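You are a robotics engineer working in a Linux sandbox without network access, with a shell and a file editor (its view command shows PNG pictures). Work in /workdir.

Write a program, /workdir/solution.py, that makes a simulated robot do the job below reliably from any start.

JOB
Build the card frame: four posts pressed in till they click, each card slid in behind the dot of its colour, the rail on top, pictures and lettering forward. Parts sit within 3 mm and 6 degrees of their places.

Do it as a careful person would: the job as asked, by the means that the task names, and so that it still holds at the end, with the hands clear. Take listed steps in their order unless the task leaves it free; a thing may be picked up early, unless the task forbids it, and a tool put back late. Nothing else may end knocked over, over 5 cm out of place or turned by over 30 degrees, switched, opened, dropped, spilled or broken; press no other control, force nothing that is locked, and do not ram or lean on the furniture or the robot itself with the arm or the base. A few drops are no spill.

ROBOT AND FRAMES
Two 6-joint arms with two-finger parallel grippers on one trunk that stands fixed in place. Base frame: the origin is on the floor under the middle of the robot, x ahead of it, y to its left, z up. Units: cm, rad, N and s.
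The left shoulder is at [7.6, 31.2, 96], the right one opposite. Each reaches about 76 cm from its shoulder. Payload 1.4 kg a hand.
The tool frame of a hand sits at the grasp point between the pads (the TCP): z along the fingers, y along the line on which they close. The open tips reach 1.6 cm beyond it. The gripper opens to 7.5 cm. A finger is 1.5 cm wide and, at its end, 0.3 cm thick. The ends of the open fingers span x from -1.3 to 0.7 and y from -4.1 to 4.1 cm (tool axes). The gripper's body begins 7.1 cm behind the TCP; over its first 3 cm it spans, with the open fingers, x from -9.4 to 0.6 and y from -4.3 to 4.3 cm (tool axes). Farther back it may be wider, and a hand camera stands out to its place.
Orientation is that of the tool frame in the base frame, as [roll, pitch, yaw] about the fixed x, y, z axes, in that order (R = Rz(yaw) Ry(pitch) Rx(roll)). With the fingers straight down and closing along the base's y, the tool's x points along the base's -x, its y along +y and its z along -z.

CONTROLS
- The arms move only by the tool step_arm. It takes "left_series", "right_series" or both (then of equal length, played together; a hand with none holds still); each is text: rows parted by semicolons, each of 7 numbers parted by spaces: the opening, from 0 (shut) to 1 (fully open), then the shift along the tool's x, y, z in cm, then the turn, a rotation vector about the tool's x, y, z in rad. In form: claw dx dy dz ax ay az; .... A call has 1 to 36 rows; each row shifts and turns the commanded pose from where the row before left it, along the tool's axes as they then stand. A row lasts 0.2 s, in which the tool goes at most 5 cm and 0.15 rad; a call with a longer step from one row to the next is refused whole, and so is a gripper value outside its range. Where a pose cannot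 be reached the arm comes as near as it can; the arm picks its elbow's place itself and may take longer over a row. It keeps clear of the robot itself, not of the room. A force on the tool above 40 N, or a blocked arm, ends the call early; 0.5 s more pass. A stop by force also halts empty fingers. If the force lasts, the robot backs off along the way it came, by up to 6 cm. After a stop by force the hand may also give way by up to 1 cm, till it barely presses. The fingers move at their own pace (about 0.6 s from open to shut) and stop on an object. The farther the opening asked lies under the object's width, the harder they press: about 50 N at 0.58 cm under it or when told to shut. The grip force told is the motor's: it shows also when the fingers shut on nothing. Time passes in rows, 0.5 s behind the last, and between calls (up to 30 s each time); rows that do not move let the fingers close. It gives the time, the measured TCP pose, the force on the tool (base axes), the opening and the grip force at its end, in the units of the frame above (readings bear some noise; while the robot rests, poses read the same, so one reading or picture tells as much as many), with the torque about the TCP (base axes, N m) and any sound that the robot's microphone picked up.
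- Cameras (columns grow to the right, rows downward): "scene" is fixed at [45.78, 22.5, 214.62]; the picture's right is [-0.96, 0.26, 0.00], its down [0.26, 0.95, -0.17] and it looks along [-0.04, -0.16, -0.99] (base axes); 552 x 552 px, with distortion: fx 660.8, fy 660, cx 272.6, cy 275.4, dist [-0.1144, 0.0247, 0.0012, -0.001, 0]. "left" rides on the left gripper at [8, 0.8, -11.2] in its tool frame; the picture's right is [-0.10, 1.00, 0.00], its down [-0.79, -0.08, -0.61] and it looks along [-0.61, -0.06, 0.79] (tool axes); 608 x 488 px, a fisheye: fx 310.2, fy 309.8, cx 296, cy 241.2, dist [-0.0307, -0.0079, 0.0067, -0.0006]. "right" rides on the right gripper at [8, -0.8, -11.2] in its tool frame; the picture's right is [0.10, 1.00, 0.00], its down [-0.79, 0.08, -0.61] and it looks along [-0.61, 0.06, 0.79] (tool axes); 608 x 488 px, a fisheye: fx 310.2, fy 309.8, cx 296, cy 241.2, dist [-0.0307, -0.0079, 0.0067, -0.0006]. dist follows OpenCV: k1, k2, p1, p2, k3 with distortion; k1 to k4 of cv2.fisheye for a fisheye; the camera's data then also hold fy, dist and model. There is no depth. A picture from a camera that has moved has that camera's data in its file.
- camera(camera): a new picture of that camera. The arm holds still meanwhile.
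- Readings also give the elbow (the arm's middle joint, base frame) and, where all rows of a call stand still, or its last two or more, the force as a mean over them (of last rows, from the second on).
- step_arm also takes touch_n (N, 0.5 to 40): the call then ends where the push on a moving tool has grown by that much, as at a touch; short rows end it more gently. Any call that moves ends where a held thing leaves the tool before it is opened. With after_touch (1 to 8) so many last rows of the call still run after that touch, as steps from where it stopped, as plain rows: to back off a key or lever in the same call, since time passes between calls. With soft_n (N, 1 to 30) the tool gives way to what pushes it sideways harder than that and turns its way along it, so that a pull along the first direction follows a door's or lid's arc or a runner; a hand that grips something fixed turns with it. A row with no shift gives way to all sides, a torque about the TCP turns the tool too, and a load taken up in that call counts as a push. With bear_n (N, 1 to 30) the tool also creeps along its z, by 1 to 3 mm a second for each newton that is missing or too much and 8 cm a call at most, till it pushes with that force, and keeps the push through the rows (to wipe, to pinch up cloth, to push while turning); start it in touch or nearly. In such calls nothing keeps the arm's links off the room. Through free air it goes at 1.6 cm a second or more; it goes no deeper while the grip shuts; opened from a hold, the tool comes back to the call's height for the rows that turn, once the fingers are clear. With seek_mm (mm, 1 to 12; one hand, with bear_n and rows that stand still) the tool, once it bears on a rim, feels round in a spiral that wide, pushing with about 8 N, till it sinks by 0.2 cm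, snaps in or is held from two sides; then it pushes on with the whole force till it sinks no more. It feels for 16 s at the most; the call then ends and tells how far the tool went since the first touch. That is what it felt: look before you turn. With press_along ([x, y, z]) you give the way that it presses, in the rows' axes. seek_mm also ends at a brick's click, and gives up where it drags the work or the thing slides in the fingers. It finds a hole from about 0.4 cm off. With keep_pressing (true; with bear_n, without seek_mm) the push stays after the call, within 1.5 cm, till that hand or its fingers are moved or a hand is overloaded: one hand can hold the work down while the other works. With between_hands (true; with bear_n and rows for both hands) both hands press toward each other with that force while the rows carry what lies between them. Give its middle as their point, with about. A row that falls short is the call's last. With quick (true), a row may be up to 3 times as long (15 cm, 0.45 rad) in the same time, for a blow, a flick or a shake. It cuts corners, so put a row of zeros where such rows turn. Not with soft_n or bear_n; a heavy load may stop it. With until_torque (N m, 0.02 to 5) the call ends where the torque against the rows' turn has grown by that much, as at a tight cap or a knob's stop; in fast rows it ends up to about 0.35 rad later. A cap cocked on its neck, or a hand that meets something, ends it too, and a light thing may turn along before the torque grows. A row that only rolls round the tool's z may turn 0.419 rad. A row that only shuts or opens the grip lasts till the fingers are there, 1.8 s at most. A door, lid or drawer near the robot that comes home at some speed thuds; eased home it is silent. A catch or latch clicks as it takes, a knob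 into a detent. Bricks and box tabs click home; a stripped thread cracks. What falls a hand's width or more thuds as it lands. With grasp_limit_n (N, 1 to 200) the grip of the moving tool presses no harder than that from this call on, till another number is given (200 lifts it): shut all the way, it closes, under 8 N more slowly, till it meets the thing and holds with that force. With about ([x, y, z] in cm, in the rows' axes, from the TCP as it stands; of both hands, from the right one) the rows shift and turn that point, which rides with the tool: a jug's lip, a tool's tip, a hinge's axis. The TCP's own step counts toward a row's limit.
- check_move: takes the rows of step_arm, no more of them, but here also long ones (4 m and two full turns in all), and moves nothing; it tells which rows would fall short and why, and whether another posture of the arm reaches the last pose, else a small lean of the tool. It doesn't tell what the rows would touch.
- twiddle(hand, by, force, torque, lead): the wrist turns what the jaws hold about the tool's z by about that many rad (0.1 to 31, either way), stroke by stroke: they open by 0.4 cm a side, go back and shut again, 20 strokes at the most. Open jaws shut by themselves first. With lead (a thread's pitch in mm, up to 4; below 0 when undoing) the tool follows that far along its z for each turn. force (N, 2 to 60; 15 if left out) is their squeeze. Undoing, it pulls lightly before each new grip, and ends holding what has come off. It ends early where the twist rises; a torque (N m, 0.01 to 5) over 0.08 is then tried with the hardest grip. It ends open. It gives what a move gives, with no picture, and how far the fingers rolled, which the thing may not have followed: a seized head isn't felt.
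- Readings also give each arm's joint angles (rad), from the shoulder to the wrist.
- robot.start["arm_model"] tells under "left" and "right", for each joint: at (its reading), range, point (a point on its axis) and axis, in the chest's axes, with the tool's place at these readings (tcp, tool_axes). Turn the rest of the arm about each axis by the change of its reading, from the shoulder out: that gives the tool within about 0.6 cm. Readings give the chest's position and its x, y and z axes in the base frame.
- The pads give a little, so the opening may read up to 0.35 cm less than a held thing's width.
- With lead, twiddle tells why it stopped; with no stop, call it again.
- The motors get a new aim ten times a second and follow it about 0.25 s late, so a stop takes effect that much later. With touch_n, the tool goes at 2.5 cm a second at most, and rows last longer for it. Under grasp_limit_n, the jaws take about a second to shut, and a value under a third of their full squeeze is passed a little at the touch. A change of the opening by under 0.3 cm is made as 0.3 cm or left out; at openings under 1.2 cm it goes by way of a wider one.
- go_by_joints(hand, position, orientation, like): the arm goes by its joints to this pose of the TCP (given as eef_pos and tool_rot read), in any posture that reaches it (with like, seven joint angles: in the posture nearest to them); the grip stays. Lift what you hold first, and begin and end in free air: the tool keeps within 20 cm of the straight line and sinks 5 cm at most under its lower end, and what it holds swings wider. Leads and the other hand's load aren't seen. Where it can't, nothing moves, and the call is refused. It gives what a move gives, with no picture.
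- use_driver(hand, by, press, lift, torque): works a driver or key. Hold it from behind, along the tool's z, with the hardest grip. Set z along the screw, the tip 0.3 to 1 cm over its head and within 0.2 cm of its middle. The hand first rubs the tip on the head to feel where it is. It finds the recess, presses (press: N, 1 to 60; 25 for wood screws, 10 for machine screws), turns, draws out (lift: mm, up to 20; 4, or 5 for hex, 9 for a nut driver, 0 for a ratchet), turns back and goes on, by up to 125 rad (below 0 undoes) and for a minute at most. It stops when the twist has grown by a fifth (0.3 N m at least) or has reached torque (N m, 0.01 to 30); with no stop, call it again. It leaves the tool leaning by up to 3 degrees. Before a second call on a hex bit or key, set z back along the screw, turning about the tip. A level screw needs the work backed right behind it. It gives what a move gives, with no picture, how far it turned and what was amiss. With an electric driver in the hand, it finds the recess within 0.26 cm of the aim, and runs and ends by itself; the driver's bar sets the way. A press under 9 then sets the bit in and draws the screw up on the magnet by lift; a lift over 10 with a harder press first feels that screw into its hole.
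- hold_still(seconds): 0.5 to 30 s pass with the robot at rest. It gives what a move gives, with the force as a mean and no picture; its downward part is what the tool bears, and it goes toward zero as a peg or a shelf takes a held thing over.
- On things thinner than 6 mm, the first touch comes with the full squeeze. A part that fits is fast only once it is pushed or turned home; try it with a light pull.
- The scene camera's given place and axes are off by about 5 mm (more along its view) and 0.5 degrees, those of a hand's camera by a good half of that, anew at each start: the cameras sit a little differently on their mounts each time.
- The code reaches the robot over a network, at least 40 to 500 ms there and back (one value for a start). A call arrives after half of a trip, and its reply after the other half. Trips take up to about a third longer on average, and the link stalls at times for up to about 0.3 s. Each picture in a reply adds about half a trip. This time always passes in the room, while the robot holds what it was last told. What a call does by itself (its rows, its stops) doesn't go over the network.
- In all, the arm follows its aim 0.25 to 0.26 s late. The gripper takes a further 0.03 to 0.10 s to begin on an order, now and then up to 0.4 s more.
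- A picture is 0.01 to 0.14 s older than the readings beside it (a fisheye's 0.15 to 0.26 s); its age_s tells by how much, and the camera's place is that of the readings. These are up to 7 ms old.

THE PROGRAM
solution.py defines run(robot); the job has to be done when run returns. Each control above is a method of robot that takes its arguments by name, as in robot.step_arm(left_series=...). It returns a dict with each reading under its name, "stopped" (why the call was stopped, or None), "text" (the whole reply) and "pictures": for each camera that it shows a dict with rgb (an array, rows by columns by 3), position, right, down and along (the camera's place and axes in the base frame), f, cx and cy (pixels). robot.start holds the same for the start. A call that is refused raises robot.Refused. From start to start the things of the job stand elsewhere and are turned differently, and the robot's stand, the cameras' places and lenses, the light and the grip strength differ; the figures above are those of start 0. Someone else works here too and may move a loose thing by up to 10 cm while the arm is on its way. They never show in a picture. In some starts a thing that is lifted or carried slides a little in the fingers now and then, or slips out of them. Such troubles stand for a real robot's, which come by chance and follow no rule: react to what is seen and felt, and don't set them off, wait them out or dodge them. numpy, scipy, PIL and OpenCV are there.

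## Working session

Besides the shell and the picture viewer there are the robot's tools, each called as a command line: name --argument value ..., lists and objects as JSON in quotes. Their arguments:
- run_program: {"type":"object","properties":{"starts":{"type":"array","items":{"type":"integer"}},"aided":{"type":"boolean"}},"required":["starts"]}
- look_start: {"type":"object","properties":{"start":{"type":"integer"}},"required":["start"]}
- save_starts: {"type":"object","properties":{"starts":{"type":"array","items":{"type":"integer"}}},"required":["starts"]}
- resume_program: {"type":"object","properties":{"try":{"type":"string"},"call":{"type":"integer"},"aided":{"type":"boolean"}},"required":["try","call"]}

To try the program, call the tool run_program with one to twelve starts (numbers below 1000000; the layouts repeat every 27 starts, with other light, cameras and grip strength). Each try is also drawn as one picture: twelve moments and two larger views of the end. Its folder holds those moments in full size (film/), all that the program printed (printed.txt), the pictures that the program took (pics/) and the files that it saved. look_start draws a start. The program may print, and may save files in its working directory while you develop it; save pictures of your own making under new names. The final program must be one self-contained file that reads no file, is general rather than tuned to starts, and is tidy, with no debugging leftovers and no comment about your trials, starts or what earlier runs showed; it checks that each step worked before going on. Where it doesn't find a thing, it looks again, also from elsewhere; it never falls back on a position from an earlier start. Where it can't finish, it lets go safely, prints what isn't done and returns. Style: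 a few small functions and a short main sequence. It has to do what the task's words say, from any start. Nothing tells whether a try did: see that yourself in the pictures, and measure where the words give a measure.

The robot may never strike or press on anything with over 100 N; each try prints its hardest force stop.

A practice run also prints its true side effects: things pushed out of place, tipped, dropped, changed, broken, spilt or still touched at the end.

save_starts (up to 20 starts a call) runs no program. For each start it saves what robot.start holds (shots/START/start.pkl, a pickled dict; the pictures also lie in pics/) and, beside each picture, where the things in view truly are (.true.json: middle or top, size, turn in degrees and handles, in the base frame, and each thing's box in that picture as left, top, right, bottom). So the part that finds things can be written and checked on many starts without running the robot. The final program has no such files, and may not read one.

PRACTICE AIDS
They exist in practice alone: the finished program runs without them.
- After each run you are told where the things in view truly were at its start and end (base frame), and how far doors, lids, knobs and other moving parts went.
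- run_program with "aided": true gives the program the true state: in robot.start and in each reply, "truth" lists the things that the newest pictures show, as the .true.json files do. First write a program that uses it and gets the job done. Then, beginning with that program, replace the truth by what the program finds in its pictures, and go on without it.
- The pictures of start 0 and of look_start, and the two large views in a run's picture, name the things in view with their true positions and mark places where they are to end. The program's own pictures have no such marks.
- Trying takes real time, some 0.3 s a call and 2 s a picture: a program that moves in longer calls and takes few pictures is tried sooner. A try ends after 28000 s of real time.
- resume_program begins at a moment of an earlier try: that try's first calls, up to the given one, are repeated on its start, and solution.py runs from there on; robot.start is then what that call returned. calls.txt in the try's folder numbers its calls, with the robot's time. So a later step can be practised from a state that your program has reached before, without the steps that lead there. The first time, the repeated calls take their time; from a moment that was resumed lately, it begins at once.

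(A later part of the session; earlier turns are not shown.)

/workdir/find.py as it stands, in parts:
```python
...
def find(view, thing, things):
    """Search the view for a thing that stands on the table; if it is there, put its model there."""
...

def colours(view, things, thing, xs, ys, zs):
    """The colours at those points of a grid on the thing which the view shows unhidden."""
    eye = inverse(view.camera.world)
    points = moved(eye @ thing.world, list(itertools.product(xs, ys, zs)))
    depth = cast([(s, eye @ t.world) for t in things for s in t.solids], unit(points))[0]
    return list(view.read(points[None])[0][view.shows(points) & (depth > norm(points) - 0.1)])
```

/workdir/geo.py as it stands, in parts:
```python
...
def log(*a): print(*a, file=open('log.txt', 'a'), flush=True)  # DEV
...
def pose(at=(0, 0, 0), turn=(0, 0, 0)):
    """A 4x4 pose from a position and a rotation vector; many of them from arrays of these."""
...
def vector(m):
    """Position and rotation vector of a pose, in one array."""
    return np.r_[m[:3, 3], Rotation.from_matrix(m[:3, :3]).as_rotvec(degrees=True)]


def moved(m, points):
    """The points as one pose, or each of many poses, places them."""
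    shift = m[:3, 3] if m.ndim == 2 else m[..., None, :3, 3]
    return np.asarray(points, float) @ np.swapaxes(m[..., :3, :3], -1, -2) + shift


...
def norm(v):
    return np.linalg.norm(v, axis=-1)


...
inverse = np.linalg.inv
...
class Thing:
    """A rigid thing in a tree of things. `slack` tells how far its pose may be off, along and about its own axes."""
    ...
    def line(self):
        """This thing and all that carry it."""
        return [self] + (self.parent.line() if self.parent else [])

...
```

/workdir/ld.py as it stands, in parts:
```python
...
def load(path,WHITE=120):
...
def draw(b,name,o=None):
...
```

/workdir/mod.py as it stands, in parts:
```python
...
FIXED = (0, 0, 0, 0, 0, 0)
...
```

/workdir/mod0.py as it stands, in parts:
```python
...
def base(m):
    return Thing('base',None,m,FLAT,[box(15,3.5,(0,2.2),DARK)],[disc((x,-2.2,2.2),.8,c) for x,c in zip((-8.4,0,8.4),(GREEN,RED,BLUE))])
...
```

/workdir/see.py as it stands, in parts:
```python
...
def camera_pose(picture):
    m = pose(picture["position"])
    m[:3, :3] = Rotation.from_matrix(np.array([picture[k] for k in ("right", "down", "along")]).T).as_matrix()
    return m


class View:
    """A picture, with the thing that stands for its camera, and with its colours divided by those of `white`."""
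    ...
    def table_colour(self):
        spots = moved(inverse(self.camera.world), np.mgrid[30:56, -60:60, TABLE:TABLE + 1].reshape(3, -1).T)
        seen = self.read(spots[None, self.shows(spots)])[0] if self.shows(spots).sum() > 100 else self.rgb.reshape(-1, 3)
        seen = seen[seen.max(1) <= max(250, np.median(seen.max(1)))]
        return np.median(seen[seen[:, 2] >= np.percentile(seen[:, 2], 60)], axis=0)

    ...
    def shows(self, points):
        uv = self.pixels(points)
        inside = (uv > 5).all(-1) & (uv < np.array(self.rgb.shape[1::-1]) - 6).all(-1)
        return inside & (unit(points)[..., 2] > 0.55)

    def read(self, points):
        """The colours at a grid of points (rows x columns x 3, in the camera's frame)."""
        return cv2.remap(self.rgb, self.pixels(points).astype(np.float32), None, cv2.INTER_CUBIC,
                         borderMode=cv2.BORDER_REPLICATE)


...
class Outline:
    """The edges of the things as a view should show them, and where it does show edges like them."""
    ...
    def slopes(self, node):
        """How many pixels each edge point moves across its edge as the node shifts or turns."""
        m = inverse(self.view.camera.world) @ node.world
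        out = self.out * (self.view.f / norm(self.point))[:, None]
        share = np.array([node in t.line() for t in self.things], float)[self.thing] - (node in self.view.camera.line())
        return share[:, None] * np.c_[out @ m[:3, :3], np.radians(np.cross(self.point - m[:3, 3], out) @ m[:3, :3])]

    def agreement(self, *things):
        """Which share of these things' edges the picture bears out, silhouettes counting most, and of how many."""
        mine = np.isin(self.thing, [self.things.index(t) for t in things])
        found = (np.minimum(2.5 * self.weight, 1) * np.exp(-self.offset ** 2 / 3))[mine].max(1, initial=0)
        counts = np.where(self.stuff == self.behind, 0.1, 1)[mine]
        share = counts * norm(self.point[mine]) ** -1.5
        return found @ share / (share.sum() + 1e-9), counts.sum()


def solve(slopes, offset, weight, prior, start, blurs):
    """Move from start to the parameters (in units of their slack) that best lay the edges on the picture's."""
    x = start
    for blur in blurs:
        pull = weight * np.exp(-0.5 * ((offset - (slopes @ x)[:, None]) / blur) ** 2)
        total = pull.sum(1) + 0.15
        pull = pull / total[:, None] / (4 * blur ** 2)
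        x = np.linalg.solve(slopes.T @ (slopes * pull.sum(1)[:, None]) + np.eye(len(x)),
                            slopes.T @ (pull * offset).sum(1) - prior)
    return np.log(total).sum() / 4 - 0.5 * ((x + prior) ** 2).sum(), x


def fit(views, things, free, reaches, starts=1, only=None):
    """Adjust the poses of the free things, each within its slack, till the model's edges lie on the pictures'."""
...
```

View /workdir/runs/017_start1/071.jpg

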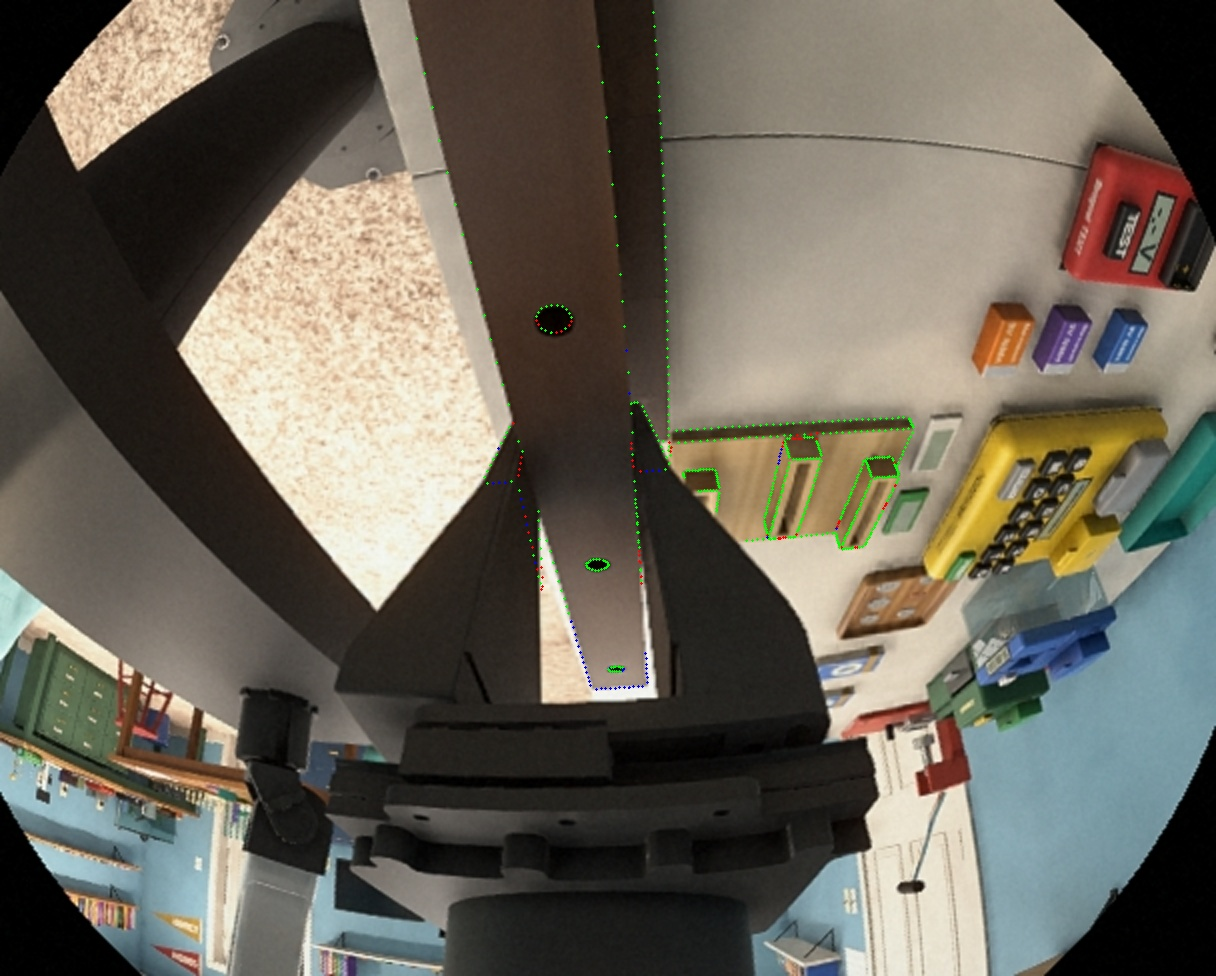

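View /workdir/runs/017_start5/054.jpg

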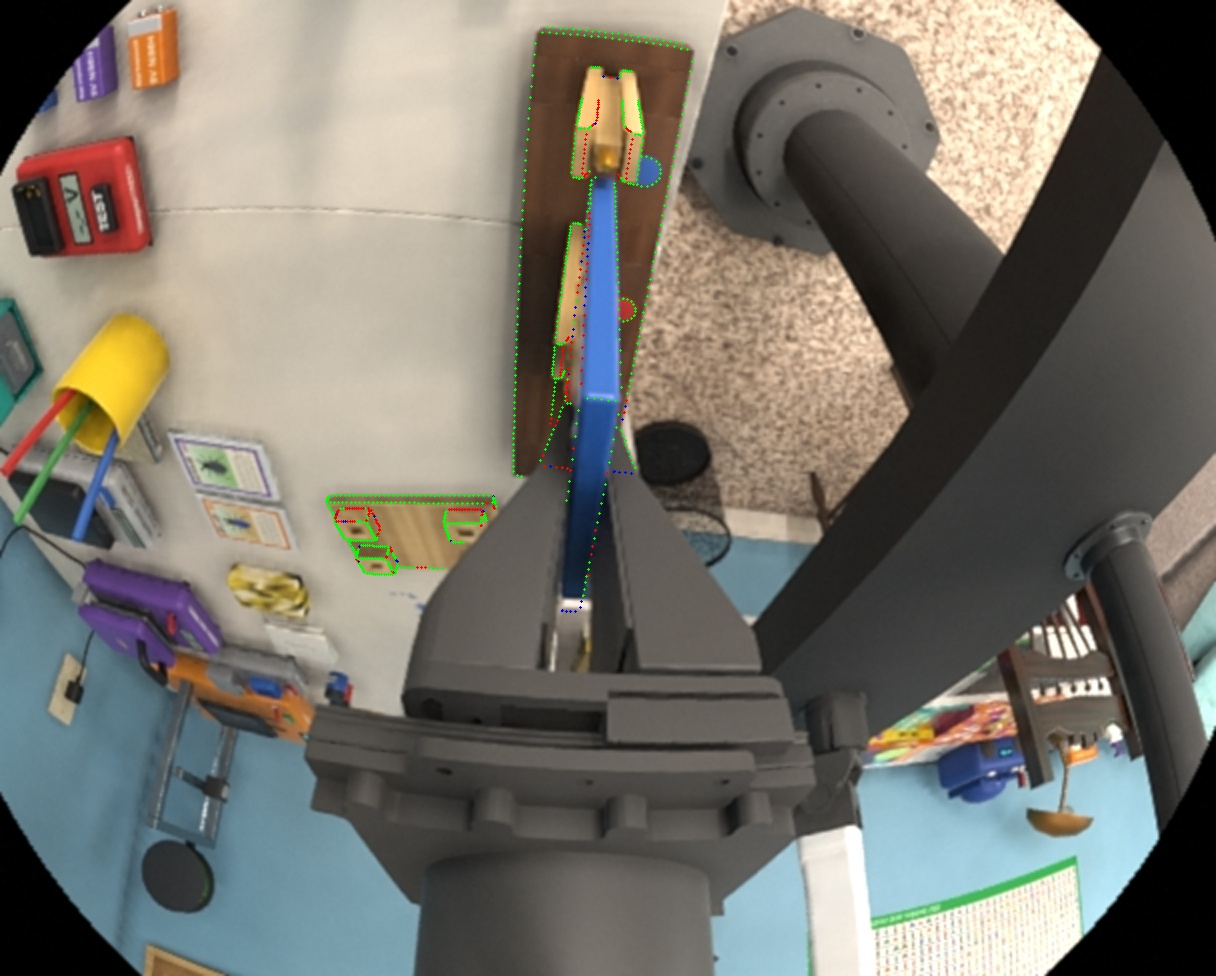

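```bash
cd /workdir && python3 - <<'E'
import pickle,cv2,numpy as np,json,glob
def crop(p,x0,y0,x1,y1,k):
    im=np.asarray(pickle.load(open(p,'rb'))['pic']['rgb'])[y0:y1,x0:x1,:3]
    return cv2.resize(np.ascontiguousarray(im),(500,500),interpolation=cv2.INTER_CUBIC)[:,:,::-1]
a=crop('runs/016_start2/004.pkl',170,160,230,220,8)
b=crop('runs/015_start2/031.pkl',480,370,540,430,8)
cv2.imwrite('v/pin.png',np.hstack([a,b]))
f=sorted(glob.glob('shots/2/pics/*.true.json'))[0]
t=json.load(open(f)); print(type(t)); 
for x in (t if isinstance(t,list) else t.get('things',t)):
    if any(k in json.dumps(x) for k in ('frame','prize','grooved')): print(json.dumps(x))
E
```

```text
<class 'dict'>
{"name": "frame base", "centre": [46.5, 6.4, 76.1], "size": [30.0, 7.0, 2.2], "yaw": -87.0, "tilt": 0, "foot_top_z": [75.0, 77.2], "box": [21, 261, 130, 315]}
{"name": "prize card", "centre": [46.2, -21.9, 81.1], "size": [7.4, 0.7, 10.2], "yaw": -103.0, "tilt": 0, "foot_top_z": [76.0, 86.2], "box": [-28, 277, 13, 321]}
{"name": "prize card", "centre": [41.0, -18.2, 81.1], "size": [7.4, 0.7, 10.2], "yaw": -103.0, "tilt": 0, "foot_top_z": [76.0, 86.2], "box": [-33, 261, 8, 305]}
{"name": "prize card", "centre": [34.6, -19.2, 81.1], "size": [7.4, 0.7, 10.2], "yaw": -103.0, "tilt": 0, "foot_top_z": [76.0, 86.2], "box": [-42, 240, -8, 278]}
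{"name": "frame rail", "centre": [34.1, 6.9, 75.8], "size": [30.0, 2.4, 1.7], "yaw": -82.0, "tilt": 0, "foot_top_z": [75.0, 76.7], "box": [6, 203, 109, 254]}
{"name": "grooved post", "centre": [38.0, 35.7, 82.4], "size": [1.7, 2.0, 12.7], "yaw": -103.0, "tilt": 0, "foot_top_z": [76.1, 88.8]}
{"name": "grooved post", "centre": [47.7, 33.4, 82.4], "size": [1.7, 2.0, 12.7], "yaw": -103.0, "tilt": 0, "foot_top_z": [76.1, 88.8]}
{"name": "grooved post", "centre": [36.7, 30.2, 82.4], "size": [1.7, 2.0, 12.7], "yaw": -103.0, "tilt": 0, "foot_top_z": [76.1, 88.8], "box": [115, 237, 164, 312]}
{"name": "grooved post", "centre": [46.4, 28.0, 82.4], "size": [1.7, 2.0, 12.7], "yaw": -103.0, "tilt": 0, "foot_top_z": [76.1, 88.8]}
```

View /workdir/v/pin.png

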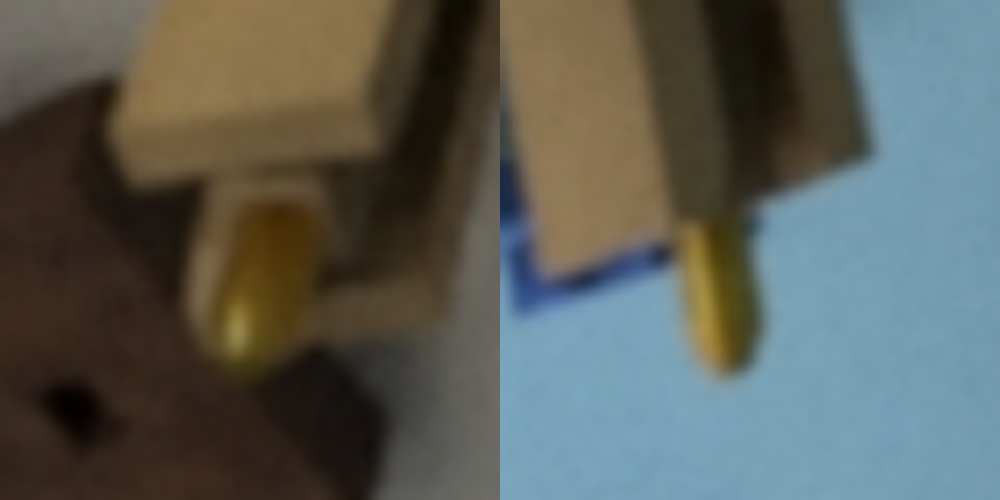

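```bash
cd /workdir && cat > t29.py <<'E'
from ld import *
import time
def pin(load,rest):  # in-plane change
    d=inverse(rest)@load.local
    return vector(d)
def wide(b):
    load=b.load; first=load.local; slack=load.slack
    res=[]
    near=[load,b.hand]+b.fingers
    tcp=inverse(first)[:3,3]
    for dx,dz,a in itertools.product((-1.5,0,1.5),(-1.5,0,1.5),(-12,0,12)):
        load.local=pose((dx,0,dz),(0,a,0))@first
        load.slack=np.where(np.array(slack)>[.1,.1,.1,1,1,1],[1,1,1,8,8,8],slack)
        fit([b.view],near,[load],(24,10,4,3),starts=1,only=load)
        o=Outline(b.view,b.scene,3,load)
        found=(np.minimum(2.5 * o.weight, 1) * np.exp(-o.offset ** 2 / 3)).max(1)
        short=abs(o.local[:,1])<0.34
        res.append((found[short].mean() if short.any() else 0,found[~short].mean(),short.sum(),load.local))
    res.sort(key=lambda r:-(r[0]+r[1]))
    for r in res[:5]: print('  %.2f %.2f %d'%r[:3],vector(r[3]@inverse(first)))
    load.local=res[0][3]; load.slack=slack
for p in sys.argv[1:]:
    b=load(p); t=time.time()
    across=np.array([0,1,0]); b.load.slack=np.r_[0.12 - 0.08 * across, 0.3 + 1.7 * across]
    print(p); wide(b); print(time.time()-t, 'mid',moved(inverse(b.base.world)@b.load.world,(0,0,5.1)), 'turn',vector(inverse(b.base.world)@b.load.world)[3:])
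    draw(b,'v/o.jpg')
E
ls runs/017_start2/*.jpg | tail -1; python3 t29.py runs/017_start5/051.pkl runs/017_start5/052.pkl runs/017_start5/054.pkl runs/017_start2/044.pkl runs/017_start2/046.pkl runs/017_start2/064.pkl
```

```text
runs/017_start2/064.jpg
runs/017_start5/051.pkl
  0.98 0.62 15 [ 0.    0.   -0.01  0.01 -0.    0.  ]
  0.98 0.62 15 [-0.    0.    0.    0.02  0.02 -0.03]
  0.98 0.61 15 [0.   0.   0.   0.02 0.   0.  ]
  0.98 0.61 15 [-0.    0.    0.01 -0.01  0.   -0.02]
  0.98 0.61 15 [-0.01  0.    0.01  0.01  0.01 -0.01]
0.516366720199585 mid [ 8.33 -0.06 20.64] turn [0.26 0.23 0.7 ]
runs/017_start5/052.pkl
  0.97 0.63 10 [-0.1   0.03  0.42  0.24  1.74 -0.06]
  0.97 0.63 10 [-0.24  0.04  0.58  0.27  1.11  0.02]
  0.97 0.63 10 [-0.1   0.03  0.42  0.2   1.75 -0.07]
  0.97 0.63 10 [-0.27  0.05  0.62  0.18  0.92  0.01]
  0.97 0.62 10 [-0.26  0.05  0.61  0.23  0.98  0.04]
0.5139391422271729 mid [ 8.52 -0.05 17.58] turn [ 0.67  1.17 -0.59]
runs/017_start5/054.pkl
  0.96 0.63 10 [-0.2   0.04  0.54  0.21  1.3  -0.04]
  0.97 0.62 10 [-0.21  0.05  0.55  0.11  1.26 -0.09]
  0.97 0.62 10 [-0.21  0.04  0.55  0.16  1.27 -0.03]
  0.96 0.62 10 [-0.2   0.04  0.53  0.18  1.28 -0.04]
  0.96 0.62 10 [-0.2   0.04  0.54  0.16  1.27 -0.06]
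0.5004358291625977 mid [ 8.06 -0.05 17.66] turn [ 0.95 -1.02 -0.21]
runs/017_start2/044.pkl
  0.96 0.62 15 [ 0.49  0.01  1.33 -0.01 -2.54  0.05]
  0.95 0.61 15 [ 0.49  0.01  1.33 -0.01 -2.54  0.05]
  0.95 0.62 15 [ 0.49  0.01  1.33 -0.01 -2.52  0.04]
  0.95 0.61 15 [ 0.49  0.01  1.33  0.   -2.51  0.03]
  0.95 0.61 15 [ 0.5   0.01  1.32  0.   -2.51  0.05]
0.48599886894226074 mid [ 8.58 -0.24 19.03] turn [0.39 3.09 0.17]
runs/017_start2/046.pkl
  0.96 0.59 14 [ 0.48  0.02  1.34 -0.   -3.11 -0.06]
  0.96 0.59 14 [ 0.49  0.02  1.34  0.05 -3.07 -0.01]
  0.96 0.59 14 [ 0.48  0.03  1.34 -0.03 -3.12 -0.12]
  0.96 0.58 14 [ 0.48  0.02  1.34  0.03 -3.08 -0.03]
  0.89 0.60 14 [ 0.56  0.01  1.31 -0.08 -3.83 -0.05]
0.5087974071502686 mid [ 8.25 -0.15 18.44] turn [ 1.14  4.26 -0.27]
runs/017_start2/064.pkl
  0.78 0.46 10 [ -0.84   0.    -1.17  -0.27 -21.77   0.42]
  0.62 0.45 10 [ -1.27   0.01  -2.3   -0.07 -14.82   0.16]
  0.51 0.44 13 [-1.   -0.02 -0.23 -0.09 12.3   0.01]
  0.57 0.37 14 [ 0.5  -0.   -0.54 -0.13  1.19 -0.17]
  0.53 0.40 14 [-0.01  0.    0.02 -0.04 -0.01 -0.09]
0.4966871738433838 mid [ 6.44  0.59 20.04] turn [ 0.23 23.47  0.55]
```

```bash
cd /workdir && tail -14 runs/017_start5/log.txt | cut -c1-150; grep -E "lag|dragged|stands|DRAG|in hand|TASK" runs/017_start5/log.txt runs/017_start1/log.txt -h | cut -c1-150
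```

```text
seen [-0.03 -0.13 11.03 -0.03 -0.14 10.97] [ -0.21  -0.1    8.36 179.15   1.34 -16.77]
hover [0.12 0.04] [ 0.04 -0.08 12.09  0.04 -0.08 12.1 ]
hover [0.12 0.04] [ 0.1   0.09 12.11  0.1   0.1  12.11]
sunk [ 0.13  0.04 10.73  0.13  0.05 10.74] [-0.4 -1.1  0.7]
sunk [0.1  0.07 9.75 0.1  0.07 9.75] [1.3 0.5 0.3]
look 60 r t426 0.82 527 base 0.93 141 card 0.72 99 jump [-0.01  0.01  0.02 -0.01 -0.03 -0.01]
seen [0.03 0.07 9.77 0.03 0.07 9.76] [ -0.2   -0.09   8.36 179.13   1.32 -16.51]
home [0.16 0.16 0.76 0.16 0.11 0.74] [ 0.3 -1.8  3.6]
press 3 [0.2  0.14 0.61 0.2  0.08 0.6 ] [-2.2  0.   4.2]
look 61 r t433 0.85 322 base 0.94 120 card 0.77 29 jump [ 0.03  0.09  0.01 -0.05 -0.19  0.1 ]
seen [0.22 0.15 0.54 0.22 0.08 0.52]
press 7 [0.19 0.13 0.51 0.19 0.06 0.49] [-2.9 -1.3  9. ]
look 62 r t434 0.86 321 base 0.93 119 card 0.76 29 jump [ 0.05  0.02  0.02 -0.04  0.04  0.03]
seen [0.2  0.15 0.48 0.2  0.07 0.47]
TASK a post -4.2 left 7.323246310149585 [  -0.     -0.2     8.   -110.4   110.4    29.58] t 11.2
in hand [  -0.01   -0.12    7.77 -110.54  110.19   29.19]
DRAG base [ 51.45  -3.33  75.    -0.    -0.   -97.9 ] [ 36.45  -0.33  75.     0.     0.   -89.9 ] 7.286126278361044 left [  -0.     -0.2     4.5  -110
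lag [-1.05 -1.67  1.28  3.34 -1.97  0.2 ] [ 6.9 -3.1 -3.8] [ 1.85 -0.07  0.27 -0.99 -4.04  1.95]
dragged [ 37.48  -0.03  75.     0.     0.   -87.02]
stands [ 37.65   0.31  75.     0.     0.   -86.38]
TASK a post -12.6 left 0.0 [ -0.2   0.    8.    0.  165.    0. ] t 129.7
in hand [ -0.35   0.01   7.89  -0.11 164.65  -0.64]
TASK a post 4.2 left 0.2887900413208911 [  -0.     -0.2     8.   -119.27  119.27   15.7 ] t 166.8
in hand [  -0.01   -0.23    8.02 -118.9   118.71   16.26]
TASK a post 12.6 left 5.69216125433115 [ -0.2   0.    8.    0.  155.    0. ] t 206.6
in hand [ -0.56   0.02   8.05   0.12 152.91   0.22]
DRAG base [ 37.62   0.3   75.     0.     0.   -86.43] [ 36.12  -4.2   75.     0.     0.   -86.43] 0.625 right [  -0.     -0.2     4.5  -116.4   116.4 
lag [-1.21 -0.44  1.4   1.92  0.04  0.57] [3.4 6.4 1.5] [ 0.82  1.11  0.08  1.32 -2.28  0.95]
dragged [ 36.8   -3.51  75.     0.     0.   -86.18]
stands [ 36.65  -3.5   75.     0.     0.   -86.17]
TASK the red card 0.0 right 1.1337617563549145 [   0.3    -0.      8.2  -177.27    0.     31.26] t 292.1
in hand [  0.3    0.     8.04 176.98   0.22 -31.39]
TASK the blue card 8.4 right 1.3973150613042498 [   0.3    -0.      8.2  -178.46    0.     23.49] t 332.6
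in hand [  0.26   0.01   8.04 178.33  -0.08 -23.34]
TASK a post -4.2 left 0.0 [ -0.2   0.    8.    0.  165.    0. ] t 9.7
in hand [ -0.26  -0.05   7.67   0.08 165.52  -0.34]
TASK a post -12.6 left 0.0 [ -0.2   0.    8.    0.  165.    0. ] t 48.9
in hand [ -0.28   0.02   7.69   0.02 162.32  -0.04]
TASK a post 4.2 left 0.625 [  0.     0.2    8.   116.4  116.4  -20.53] t 90.5
in hand [ -0.01  -0.05   7.92 116.23 116.38 -20.12]
TASK a post 12.6 left 5.3338325924508325 [  0.     0.2    8.   113.44 113.44 -25.15] t 130.6
in hand [  0.01   0.06   7.97 113.41 113.75 -26.1 ]
DRAG base [ 43.92   5.43  75.    -0.    -0.   -93.94] [ 33.42   0.93  75.    -0.    -0.   -93.94] 0.625 left [  -0.     -0.2     4.5  -116.4   116.4  
lag [-1.6  -0.32  0.62  3.14 -3.88 -0.2 ] [6.8 1.8 1.8] [ 2.62  0.6   0.3   0.59 -5.18  3.06]
dragged [ 35.21   1.21  75.    -0.    -0.   -91.59]
stands [ 35.17   1.29  75.    -0.    -0.   -90.86]
TASK the blue card 8.4 right 0.6140473868891562 [   0.3    -0.      8.2  -178.46    0.     23.49] t 14.8
in hand [  0.46  -0.01   8.01 178.2    0.76 -24.75]
TASK the red card 0.0 right 0.7662480739050231 [   0.3    -0.      8.2  -177.27    0.     31.26] t 269.4
in hand [   0.5    -0.01    7.95 -177.13   -0.59   31.66]
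TASK the green card -8.4 right 6.35658803928367 [   0.3    -0.      8.2  -175.73    0.     38.96] t 312.5
in hand [  0.23   0.     7.69 175.8    0.19 -38.35]
TASK the rail 0.0 left 0.0 [  0.   0.   2.   0. 165.   0.] t 235.3
in hand [ -0.13  -0.01   1.8    0.18 165.17  -0.  ]
```

```bash
cd /workdir && cat > t30.py <<'E'
from ld import *
import json,glob
for s in range(27):
    st=pickle.load(open(f'shots/{s}/start.pkl','rb'))
    th={}
    for f in glob.glob(f'shots/{s}/pics/*.true.json'):
        t=json.load(open(f)); 
        for x in (t if isinstance(t,list) else t.get('things',t)): th[x['name'],tuple(x['centre'])]=x
    near={}
    for (n,c),x in th.items():
        if n in ('frame base','frame rail','card holder','post holder'):
            a=np.radians(x['yaw']); near[n]=c[0]-abs(np.cos(a))*x['size'][0]/2-abs(np.sin(a))*x['size'][1]/2
    bat=[c[0] for (n,c) in th if n=='battery tester']
    es=[]
    for k in ('scene','left','right'):
        pic=st['pictures'][k]; c=Thing('c',None,camera_pose(pic),FIXED); v=View(pic,c); v=View(pic,c,v.table_colour())
        xs=np.arange(16,46,.1); ys=np.arange(-60,60,.5)
        P=moved(inverse(c.world),np.dstack([*np.meshgrid(xs,ys,indexing='ij'),np.full((len(xs),len(ys)),75.)]))
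        im=v.read(P); ok=v.shows(P)
        d=norm(im[6:]-im[:-6])*(ok[6:]&ok[:-6])
        p=np.minimum(d,.3).sum(1)/np.maximum((ok[6:]&ok[:-6]).sum(1),60)
        es.append(xs[3:-3][p.argmax()])
    print(s,'edge %.1f %.1f %.1f'%tuple(es),'bat',bat[:1],' '.join('%s %.1f'%(k[-6:],v) for k,v in sorted(near.items())))
E
python3 t30.py
```

```text
0 edge 16.3 23.0 31.3 bat [] holder 38.2 e base 47.6 e rail 36.9 holder 39.6
1 edge 28.2 26.7 26.8 bat [] holder 38.0 e base 39.2 e rail 30.7 holder 34.4
2 edge 28.2 16.5 27.4 bat [] holder 31.8 e base 42.2 e rail 30.8 holder 33.8
3 edge 32.0 18.0 22.2 bat [] holder 42.9 e base 45.2 e rail 36.2 holder 37.1
4 edge 26.3 27.9 16.6 bat [] holder 34.7 e base 42.5 e rail 30.4 holder 31.5
5 edge 32.7 16.4 31.4 bat [] holder 36.2 e base 46.6 e rail 35.1 holder 39.3
6 edge 33.4 18.0 33.4 bat [] holder 39.6 e base 48.2 e rail 36.2 holder 38.1
7 edge 22.3 22.4 21.8 bat [] holder 28.1 e base 36.1 e rail 27.3
8 edge 28.8 25.6 25.5 bat [] holder 35.9 e base 41.5 e rail 31.6 holder 33.7
9 edge 38.9 29.8 23.1 bat [] holder 45.7 e base 51.6 e rail 41.4 holder 40.7
10 edge 29.0 26.0 27.0 bat [] holder 32.2 e base 43.6 e rail 37.3 holder 33.6
11 edge 28.7 26.8 27.3 bat [] holder 33.7 e base 44.7 e rail 39.0 holder 34.9
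12 edge 33.5 30.9 17.4 bat [] holder 39.2 e base 45.8 e rail 35.8 holder 36.6
13 edge 17.3 27.4 27.6 bat [] holder 35.4 e base 43.8 e rail 30.4
14 edge 32.3 16.3 32.0 bat [] holder 39.2 e base 45.7 e rail 38.9 holder 38.8
15 edge 32.6 21.3 21.3 bat [] holder 37.5 e base 46.6 e rail 36.5 holder 36.8
16 edge 33.6 20.4 33.0 bat [] holder 41.5 e base 44.9 e rail 35.6 holder 40.3
17 edge 27.7 27.8 26.6 bat [] holder 34.0 e base 45.8 e rail 33.6 holder 30.4
18 edge 27.7 26.0 17.1 bat [] holder 36.6 e base 39.9 e rail 33.3 holder 37.2
19 edge 33.9 18.0 32.6 bat [] holder 40.7 e base 47.5 e rail 40.6 holder 42.0
20 edge 27.5 26.8 27.4 bat [] holder 33.2 e base 39.6 e rail 32.1
21 edge 23.2 22.8 23.6 bat [] holder 30.8 e base 36.4 e rail 27.2 holder 28.0
22 edge 28.2 26.1 26.0 bat [] holder 35.2 e base 45.0 e rail 33.6 holder 30.4
23 edge 38.8 24.8 38.6 bat [] holder 43.5 e base 52.4 e rail 44.3 holder 41.8
24 edge 16.8 22.4 25.7 bat [] holder 31.9 e base 36.4 e rail 26.5
25 edge 32.0 31.4 22.9 bat [] holder 36.8 e base 45.3 e rail 36.0 holder 38.9
26 edge 33.5 23.1 20.6 bat [] holder 40.2 e base 46.0 e rail 36.1 holder 39.1
```

```bash
cd /workdir && python3 - <<'E'
s=open('see.py').read()
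a=s.index('    def agreement'); b=s.index('def solve')
s=s[:a]+'''    def found(self):
        """For each edge point, from 0 to 1, whether the picture shows its edge right there."""
        return (np.minimum(2.5 * self.weight, 1) * np.exp(-self.offset ** 2 / 3)).max(1, initial=0)

    def agreement(self, *things):
        """Which share of these things' edges the picture bears out, silhouettes counting most, and of how many."""
        counts = np.where(self.stuff == self.behind, 0.1, 1) * np.isin(self.thing, [self.things.index(t) for t in things])
        share = counts * norm(self.point) ** -1.5
        return self.found() @ share / (share.sum() + 1e-9), counts.sum()


'''+s[b:]
open('see.py','w').write(s)

s=open('find.py').read()
s=s.replace('''def colours(view''','''SLIDES = sorted(itertools.product((0, -1.5, 1.5), (0,), (0, 1.5, -1.5, 3), (0,), (0, -12, 12, -24, 24), (0,)),
                key=lambda step: norm(np.divide(step, (1, 1, 1, 1, 8, 1))))


def in_grip(load, shift, turn):
    """The slack of a load that may have slid between the pads by that much."""
    across = abs(load.local[1, :3]) > 0.7
    return np.r_[np.where(across, 0.04, shift), np.where(across, turn, 0.3)]


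def follow_load(view, things, load):
    """Fit a load's pose in the hand, and search ever more widely while edges that would tell a slide are amiss."""
    held, results = load.local, []
    for n, step in enumerate(SLIDES[:1] + SLIDES):
        load.local, load.slack = pose(step[:3], step[3:]) @ held, in_grip(load, *((1, 8) if n else (0.12, 2)))
        fit([view], load.line() + [t for t in things if t.name == "finger"], [load], (24, 10, 4) if n else (8, 4), only=load)
        outline = Outline(view, things, 3, load)
        telling = np.minimum(norm(outline.slopes(load) * in_grip(load, 1, 8)), 15) ** 2
        results.append((outline.found() @ telling / (telling.sum() + 200) - 0.02 * norm(vector(inverse(held) @ load.local)[:3]), load.local))
        if results[-1][0] > 0.8:
            break
    score, load.local = max(results, key=lambda result: result[0])
    log("follow %.2f %.2f %d" % (results[0][0], score, len(results)), vector(load.local @ inverse(held)))  # DEV
    load.slack = in_grip(load, 0.12, 2)


def colours(view''')
open('find.py','w').write(s)
E
cat > t31.py <<'E'
from ld import *
import time,glob,find
find.log=print
for p in sys.argv[1:]:
    b=load(p); 
    if not b.load: continue
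    t=time.time(); print(p[5:],b.load.name,end=' ')
    follow_load(b.view,b.scene,b.load)
E
python3 t31.py runs/017_start2/0[0-3]*.pkl runs/017_start2/04[456].pkl runs/017_start2/05[0369].pkl runs/017_start2/06[24].pkl runs/017_start5/04*.pkl runs/017_start5/05[1245].pkl runs/017_start5/06*.pkl  runs/017_start1/0[0-6]*.pkl| cut -c1-110
```

```text
017_start2/007.pkl post follow 0.71 0.71 61 [ 0.02  0.   -0.01  0.02  0.3   0.13]
017_start2/008.pkl post follow 0.75 0.76 61 [-0.02 -0.    0.03 -0.02  0.15  0.05]
017_start2/013.pkl post follow 0.71 0.71 61 [ 0.01 -0.01 -0.01 -0.    0.    0.22]
017_start2/014.pkl post follow 0.75 0.76 61 [-0.02 -0.    0.02 -0.02  0.18  0.1 ]
017_start2/015.pkl post follow 0.69 0.72 61 [-0.78 -0.02  0.72 -0.13  5.26  0.02]
017_start2/016.pkl post follow 0.75 0.75 61 [-0.   -0.    0.   -0.07  0.01  0.04]
017_start2/017.pkl post follow 0.70 0.71 61 [-0.01 -0.    0.02  0.    0.02  0.01]
017_start2/018.pkl post follow 0.74 0.76 61 [ 0.07  0.01 -0.02 -0.12  1.45  0.05]
017_start2/023.pkl post follow 0.70 0.70 61 [-0.01 -0.    0.01 -0.06  0.01 -0.06]
017_start2/024.pkl post follow 0.79 0.79 61 [ 0.    0.   -0.   -0.03 -0.04 -0.04]
017_start2/029.pkl post follow 0.76 0.77 61 [ 0.02  0.   -0.02  0.08 -0.2   0.12]
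017_start2/030.pkl post follow 0.80 0.82 3 [ 0.   -0.    0.    0.01 -0.06  0.06]
017_start2/036.pkl rail follow 0.87 0.87 1 [-0.    0.    0.   -0.    0.01  0.  ]
017_start2/044.pkl card follow 0.21 0.85 5 [ 0.49  0.01  1.33 -0.01 -2.52  0.04]
017_start2/045.pkl card follow 0.26 0.82 5 [ 0.48  0.01  1.37 -0.04 -2.55  0.04]
017_start2/046.pkl card follow 0.25 0.85 5 [ 0.48  0.03  1.34  0.03 -3.11 -0.08]
017_start2/050.pkl card follow 0.31 0.81 3 [ 0.15  0.05  1.52  0.05 -2.88  0.14]
017_start2/053.pkl card follow 0.46 0.86 5 [ 0.05  0.06  1.33  0.12 -1.73 -0.03]
017_start2/056.pkl card follow 0.48 0.83 5 [ 0.06  0.06  1.32  0.19 -2.02 -0.23]
017_start2/059.pkl card follow 0.29 0.50 61 [-1.4  -0.01  0.88 -0.08 36.98  0.  ]
017_start2/062.pkl card follow 0.41 0.52 61 [ -0.79   0.01  -1.32  -0.51 -22.38   0.27]
017_start2/064.pkl card follow 0.48 0.57 61 [ -0.75   0.    -1.31  -0.41 -22.11   0.21]
017_start5/044.pkl card follow 0.75 0.78 61 [ 0.07 -0.02 -0.17 -0.05 -0.51  0.11]
017_start5/045.pkl card follow 0.80 0.86 5 [-0.46  0.07  0.49  0.06 -1.44  0.08]
017_start5/046.pkl card follow 0.28 0.38 61 [ -0.29   0.06   0.96   0.19 -26.73   0.05]
017_start5/051.pkl card follow 0.90 0.90 1 [ 0.   -0.   -0.    0.01 -0.01  0.01]
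017_start5/052.pkl card follow 0.61 0.87 2 [-0.26  0.05  0.61  0.23  0.97  0.02]
017_start5/054.pkl card follow 0.62 0.85 2 [-0.2   0.05  0.54  0.14  1.27 -0.1 ]
017_start5/055.pkl card follow 0.61 0.82 2 [-0.18  0.05  0.53  0.14  1.52 -0.16]
017_start5/060.pkl card follow 0.66 0.85 5 [-0.52  0.09  1.03  0.18  0.39  0.16]
017_start5/061.pkl card follow 0.47 0.80 61 [  0.36   0.1    0.64   0.26 -13.54   0.02]
017_start5/062.pkl card follow 0.43 0.72 61 [  0.4    0.1    0.57   0.19 -13.34  -0.03]
017_start1/007.pkl post follow 0.42 0.53 61 [ 0.53 -0.02  0.6  -0.17 -6.04 -0.07]
017_start1/008.pkl post follow 0.48 0.48 61 [-0.02 -0.    0.   -0.    0.14 -0.02]
017_start1/013.pkl post follow 0.50 0.51 61 [ 0.2   0.02  1.16  0.06 29.29  0.01]
017_start1/014.pkl post follow 0.44 0.46 61 [ 0.81  0.01  0.72  0.2  -8.75 -0.07]
017_start1/015.pkl post follow 0.48 0.49 61 [ 0.02  0.   -0.01  0.02 -0.18  0.  ]
017_start1/020.pkl post follow 0.76 0.77 61 [-0.   -0.    0.01  0.02  0.02  0.04]
017_start1/021.pkl post follow 0.76 0.76 61 [-0.01 -0.    0.02  0.02  0.05  0.06]
017_start1/022.pkl post follow 0.75 0.77 61 [ 0.02  0.    0.01 -0.02  1.13  0.07]
017_start1/027.pkl post follow 0.78 0.80 61 [-0.01  0.    0.   -0.04  0.06 -0.  ]
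017_start1/028.pkl post follow 0.83 0.83 1 [ 0.    0.   -0.    0.01  0.   -0.02]
017_start1/034.pkl rail follow 0.93 0.93 1 [-0.12 -0.01  0.07 -0.02  0.12  0.02]
017_start1/042.pkl card follow 0.86 0.86 1 [-0.   -0.   -0.    0.04 -0.01  0.08]
017_start1/043.pkl card follow 0.82 0.82 1 [-0.04  0.01  0.04  0.01 -0.18  0.06]
017_start1/044.pkl card follow 0.66 0.76 61 [  0.48   0.04   0.93   0.16 -24.65   0.04]
017_start1/049.pkl card follow 0.80 0.80 61 [-0.    0.    0.    0.   -0.04  0.02]
017_start1/050.pkl card follow 0.79 0.81 15 [-0.43  0.07  0.43  0.16 -1.21  0.18]
017_start1/051.pkl card follow 0.79 0.80 40 [-0.43  0.07  0.43  0.11 -1.18  0.16]
017_start1/052.pkl card follow 0.32 0.43 61 [-0.13  0.07  0.27  0.15 -9.64 -0.04]
017_start1/057.pkl card follow 0.74 0.75 61 [ 0.    0.   -0.    0.01  0.01 -0.02]
017_start1/058.pkl card follow 0.70 0.70 61 [-0.    0.    0.   -0.01 -0.01  0.02]
017_start1/059.pkl card follow 0.66 0.67 61 [-0.47  0.1   0.52  0.42 -2.04 -0.05]
017_start1/060.pkl card follow 0.62 0.68 61 [-0.56  0.1   0.57  0.36 -1.01  0.09]
017_start1/061.pkl card follow 0.65 0.70 61 [-0.25  0.06  0.29  0.26 -1.58 -0.11]
017_start1/062.pkl card follow 0.77 0.85 2 [-0.49  0.09  0.47  0.39 -1.09  0.06]
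017_start1/063.pkl card follow 0.55 0.74 61 [  0.2   -0.01   1.2   -0.   -23.31   0.04]
017_start1/064.pkl card follow 0.45 0.76 61 [ 0.18  0.03  0.21  0.06 -5.01  0.03]
017_start1/069.pkl rail follow 0.58 0.59 61 [-0.03  0.    0.01  0.02  0.13  0.02]
```

```bash
cd /workdir && python3 -c "
import cv2,numpy as np
a=cv2.imread('runs/017_start1/008.jpg')[60:760,380:860]; b=cv2.imread('runs/017_start1/059.jpg')[60:760,380:860]; c=cv2.imread('runs/017_start2/008.jpg')[60:760,380:860]
cv2.imwrite('v/o.jpg',np.hstack([a,b,c]))"
```

```text
(no output)
```

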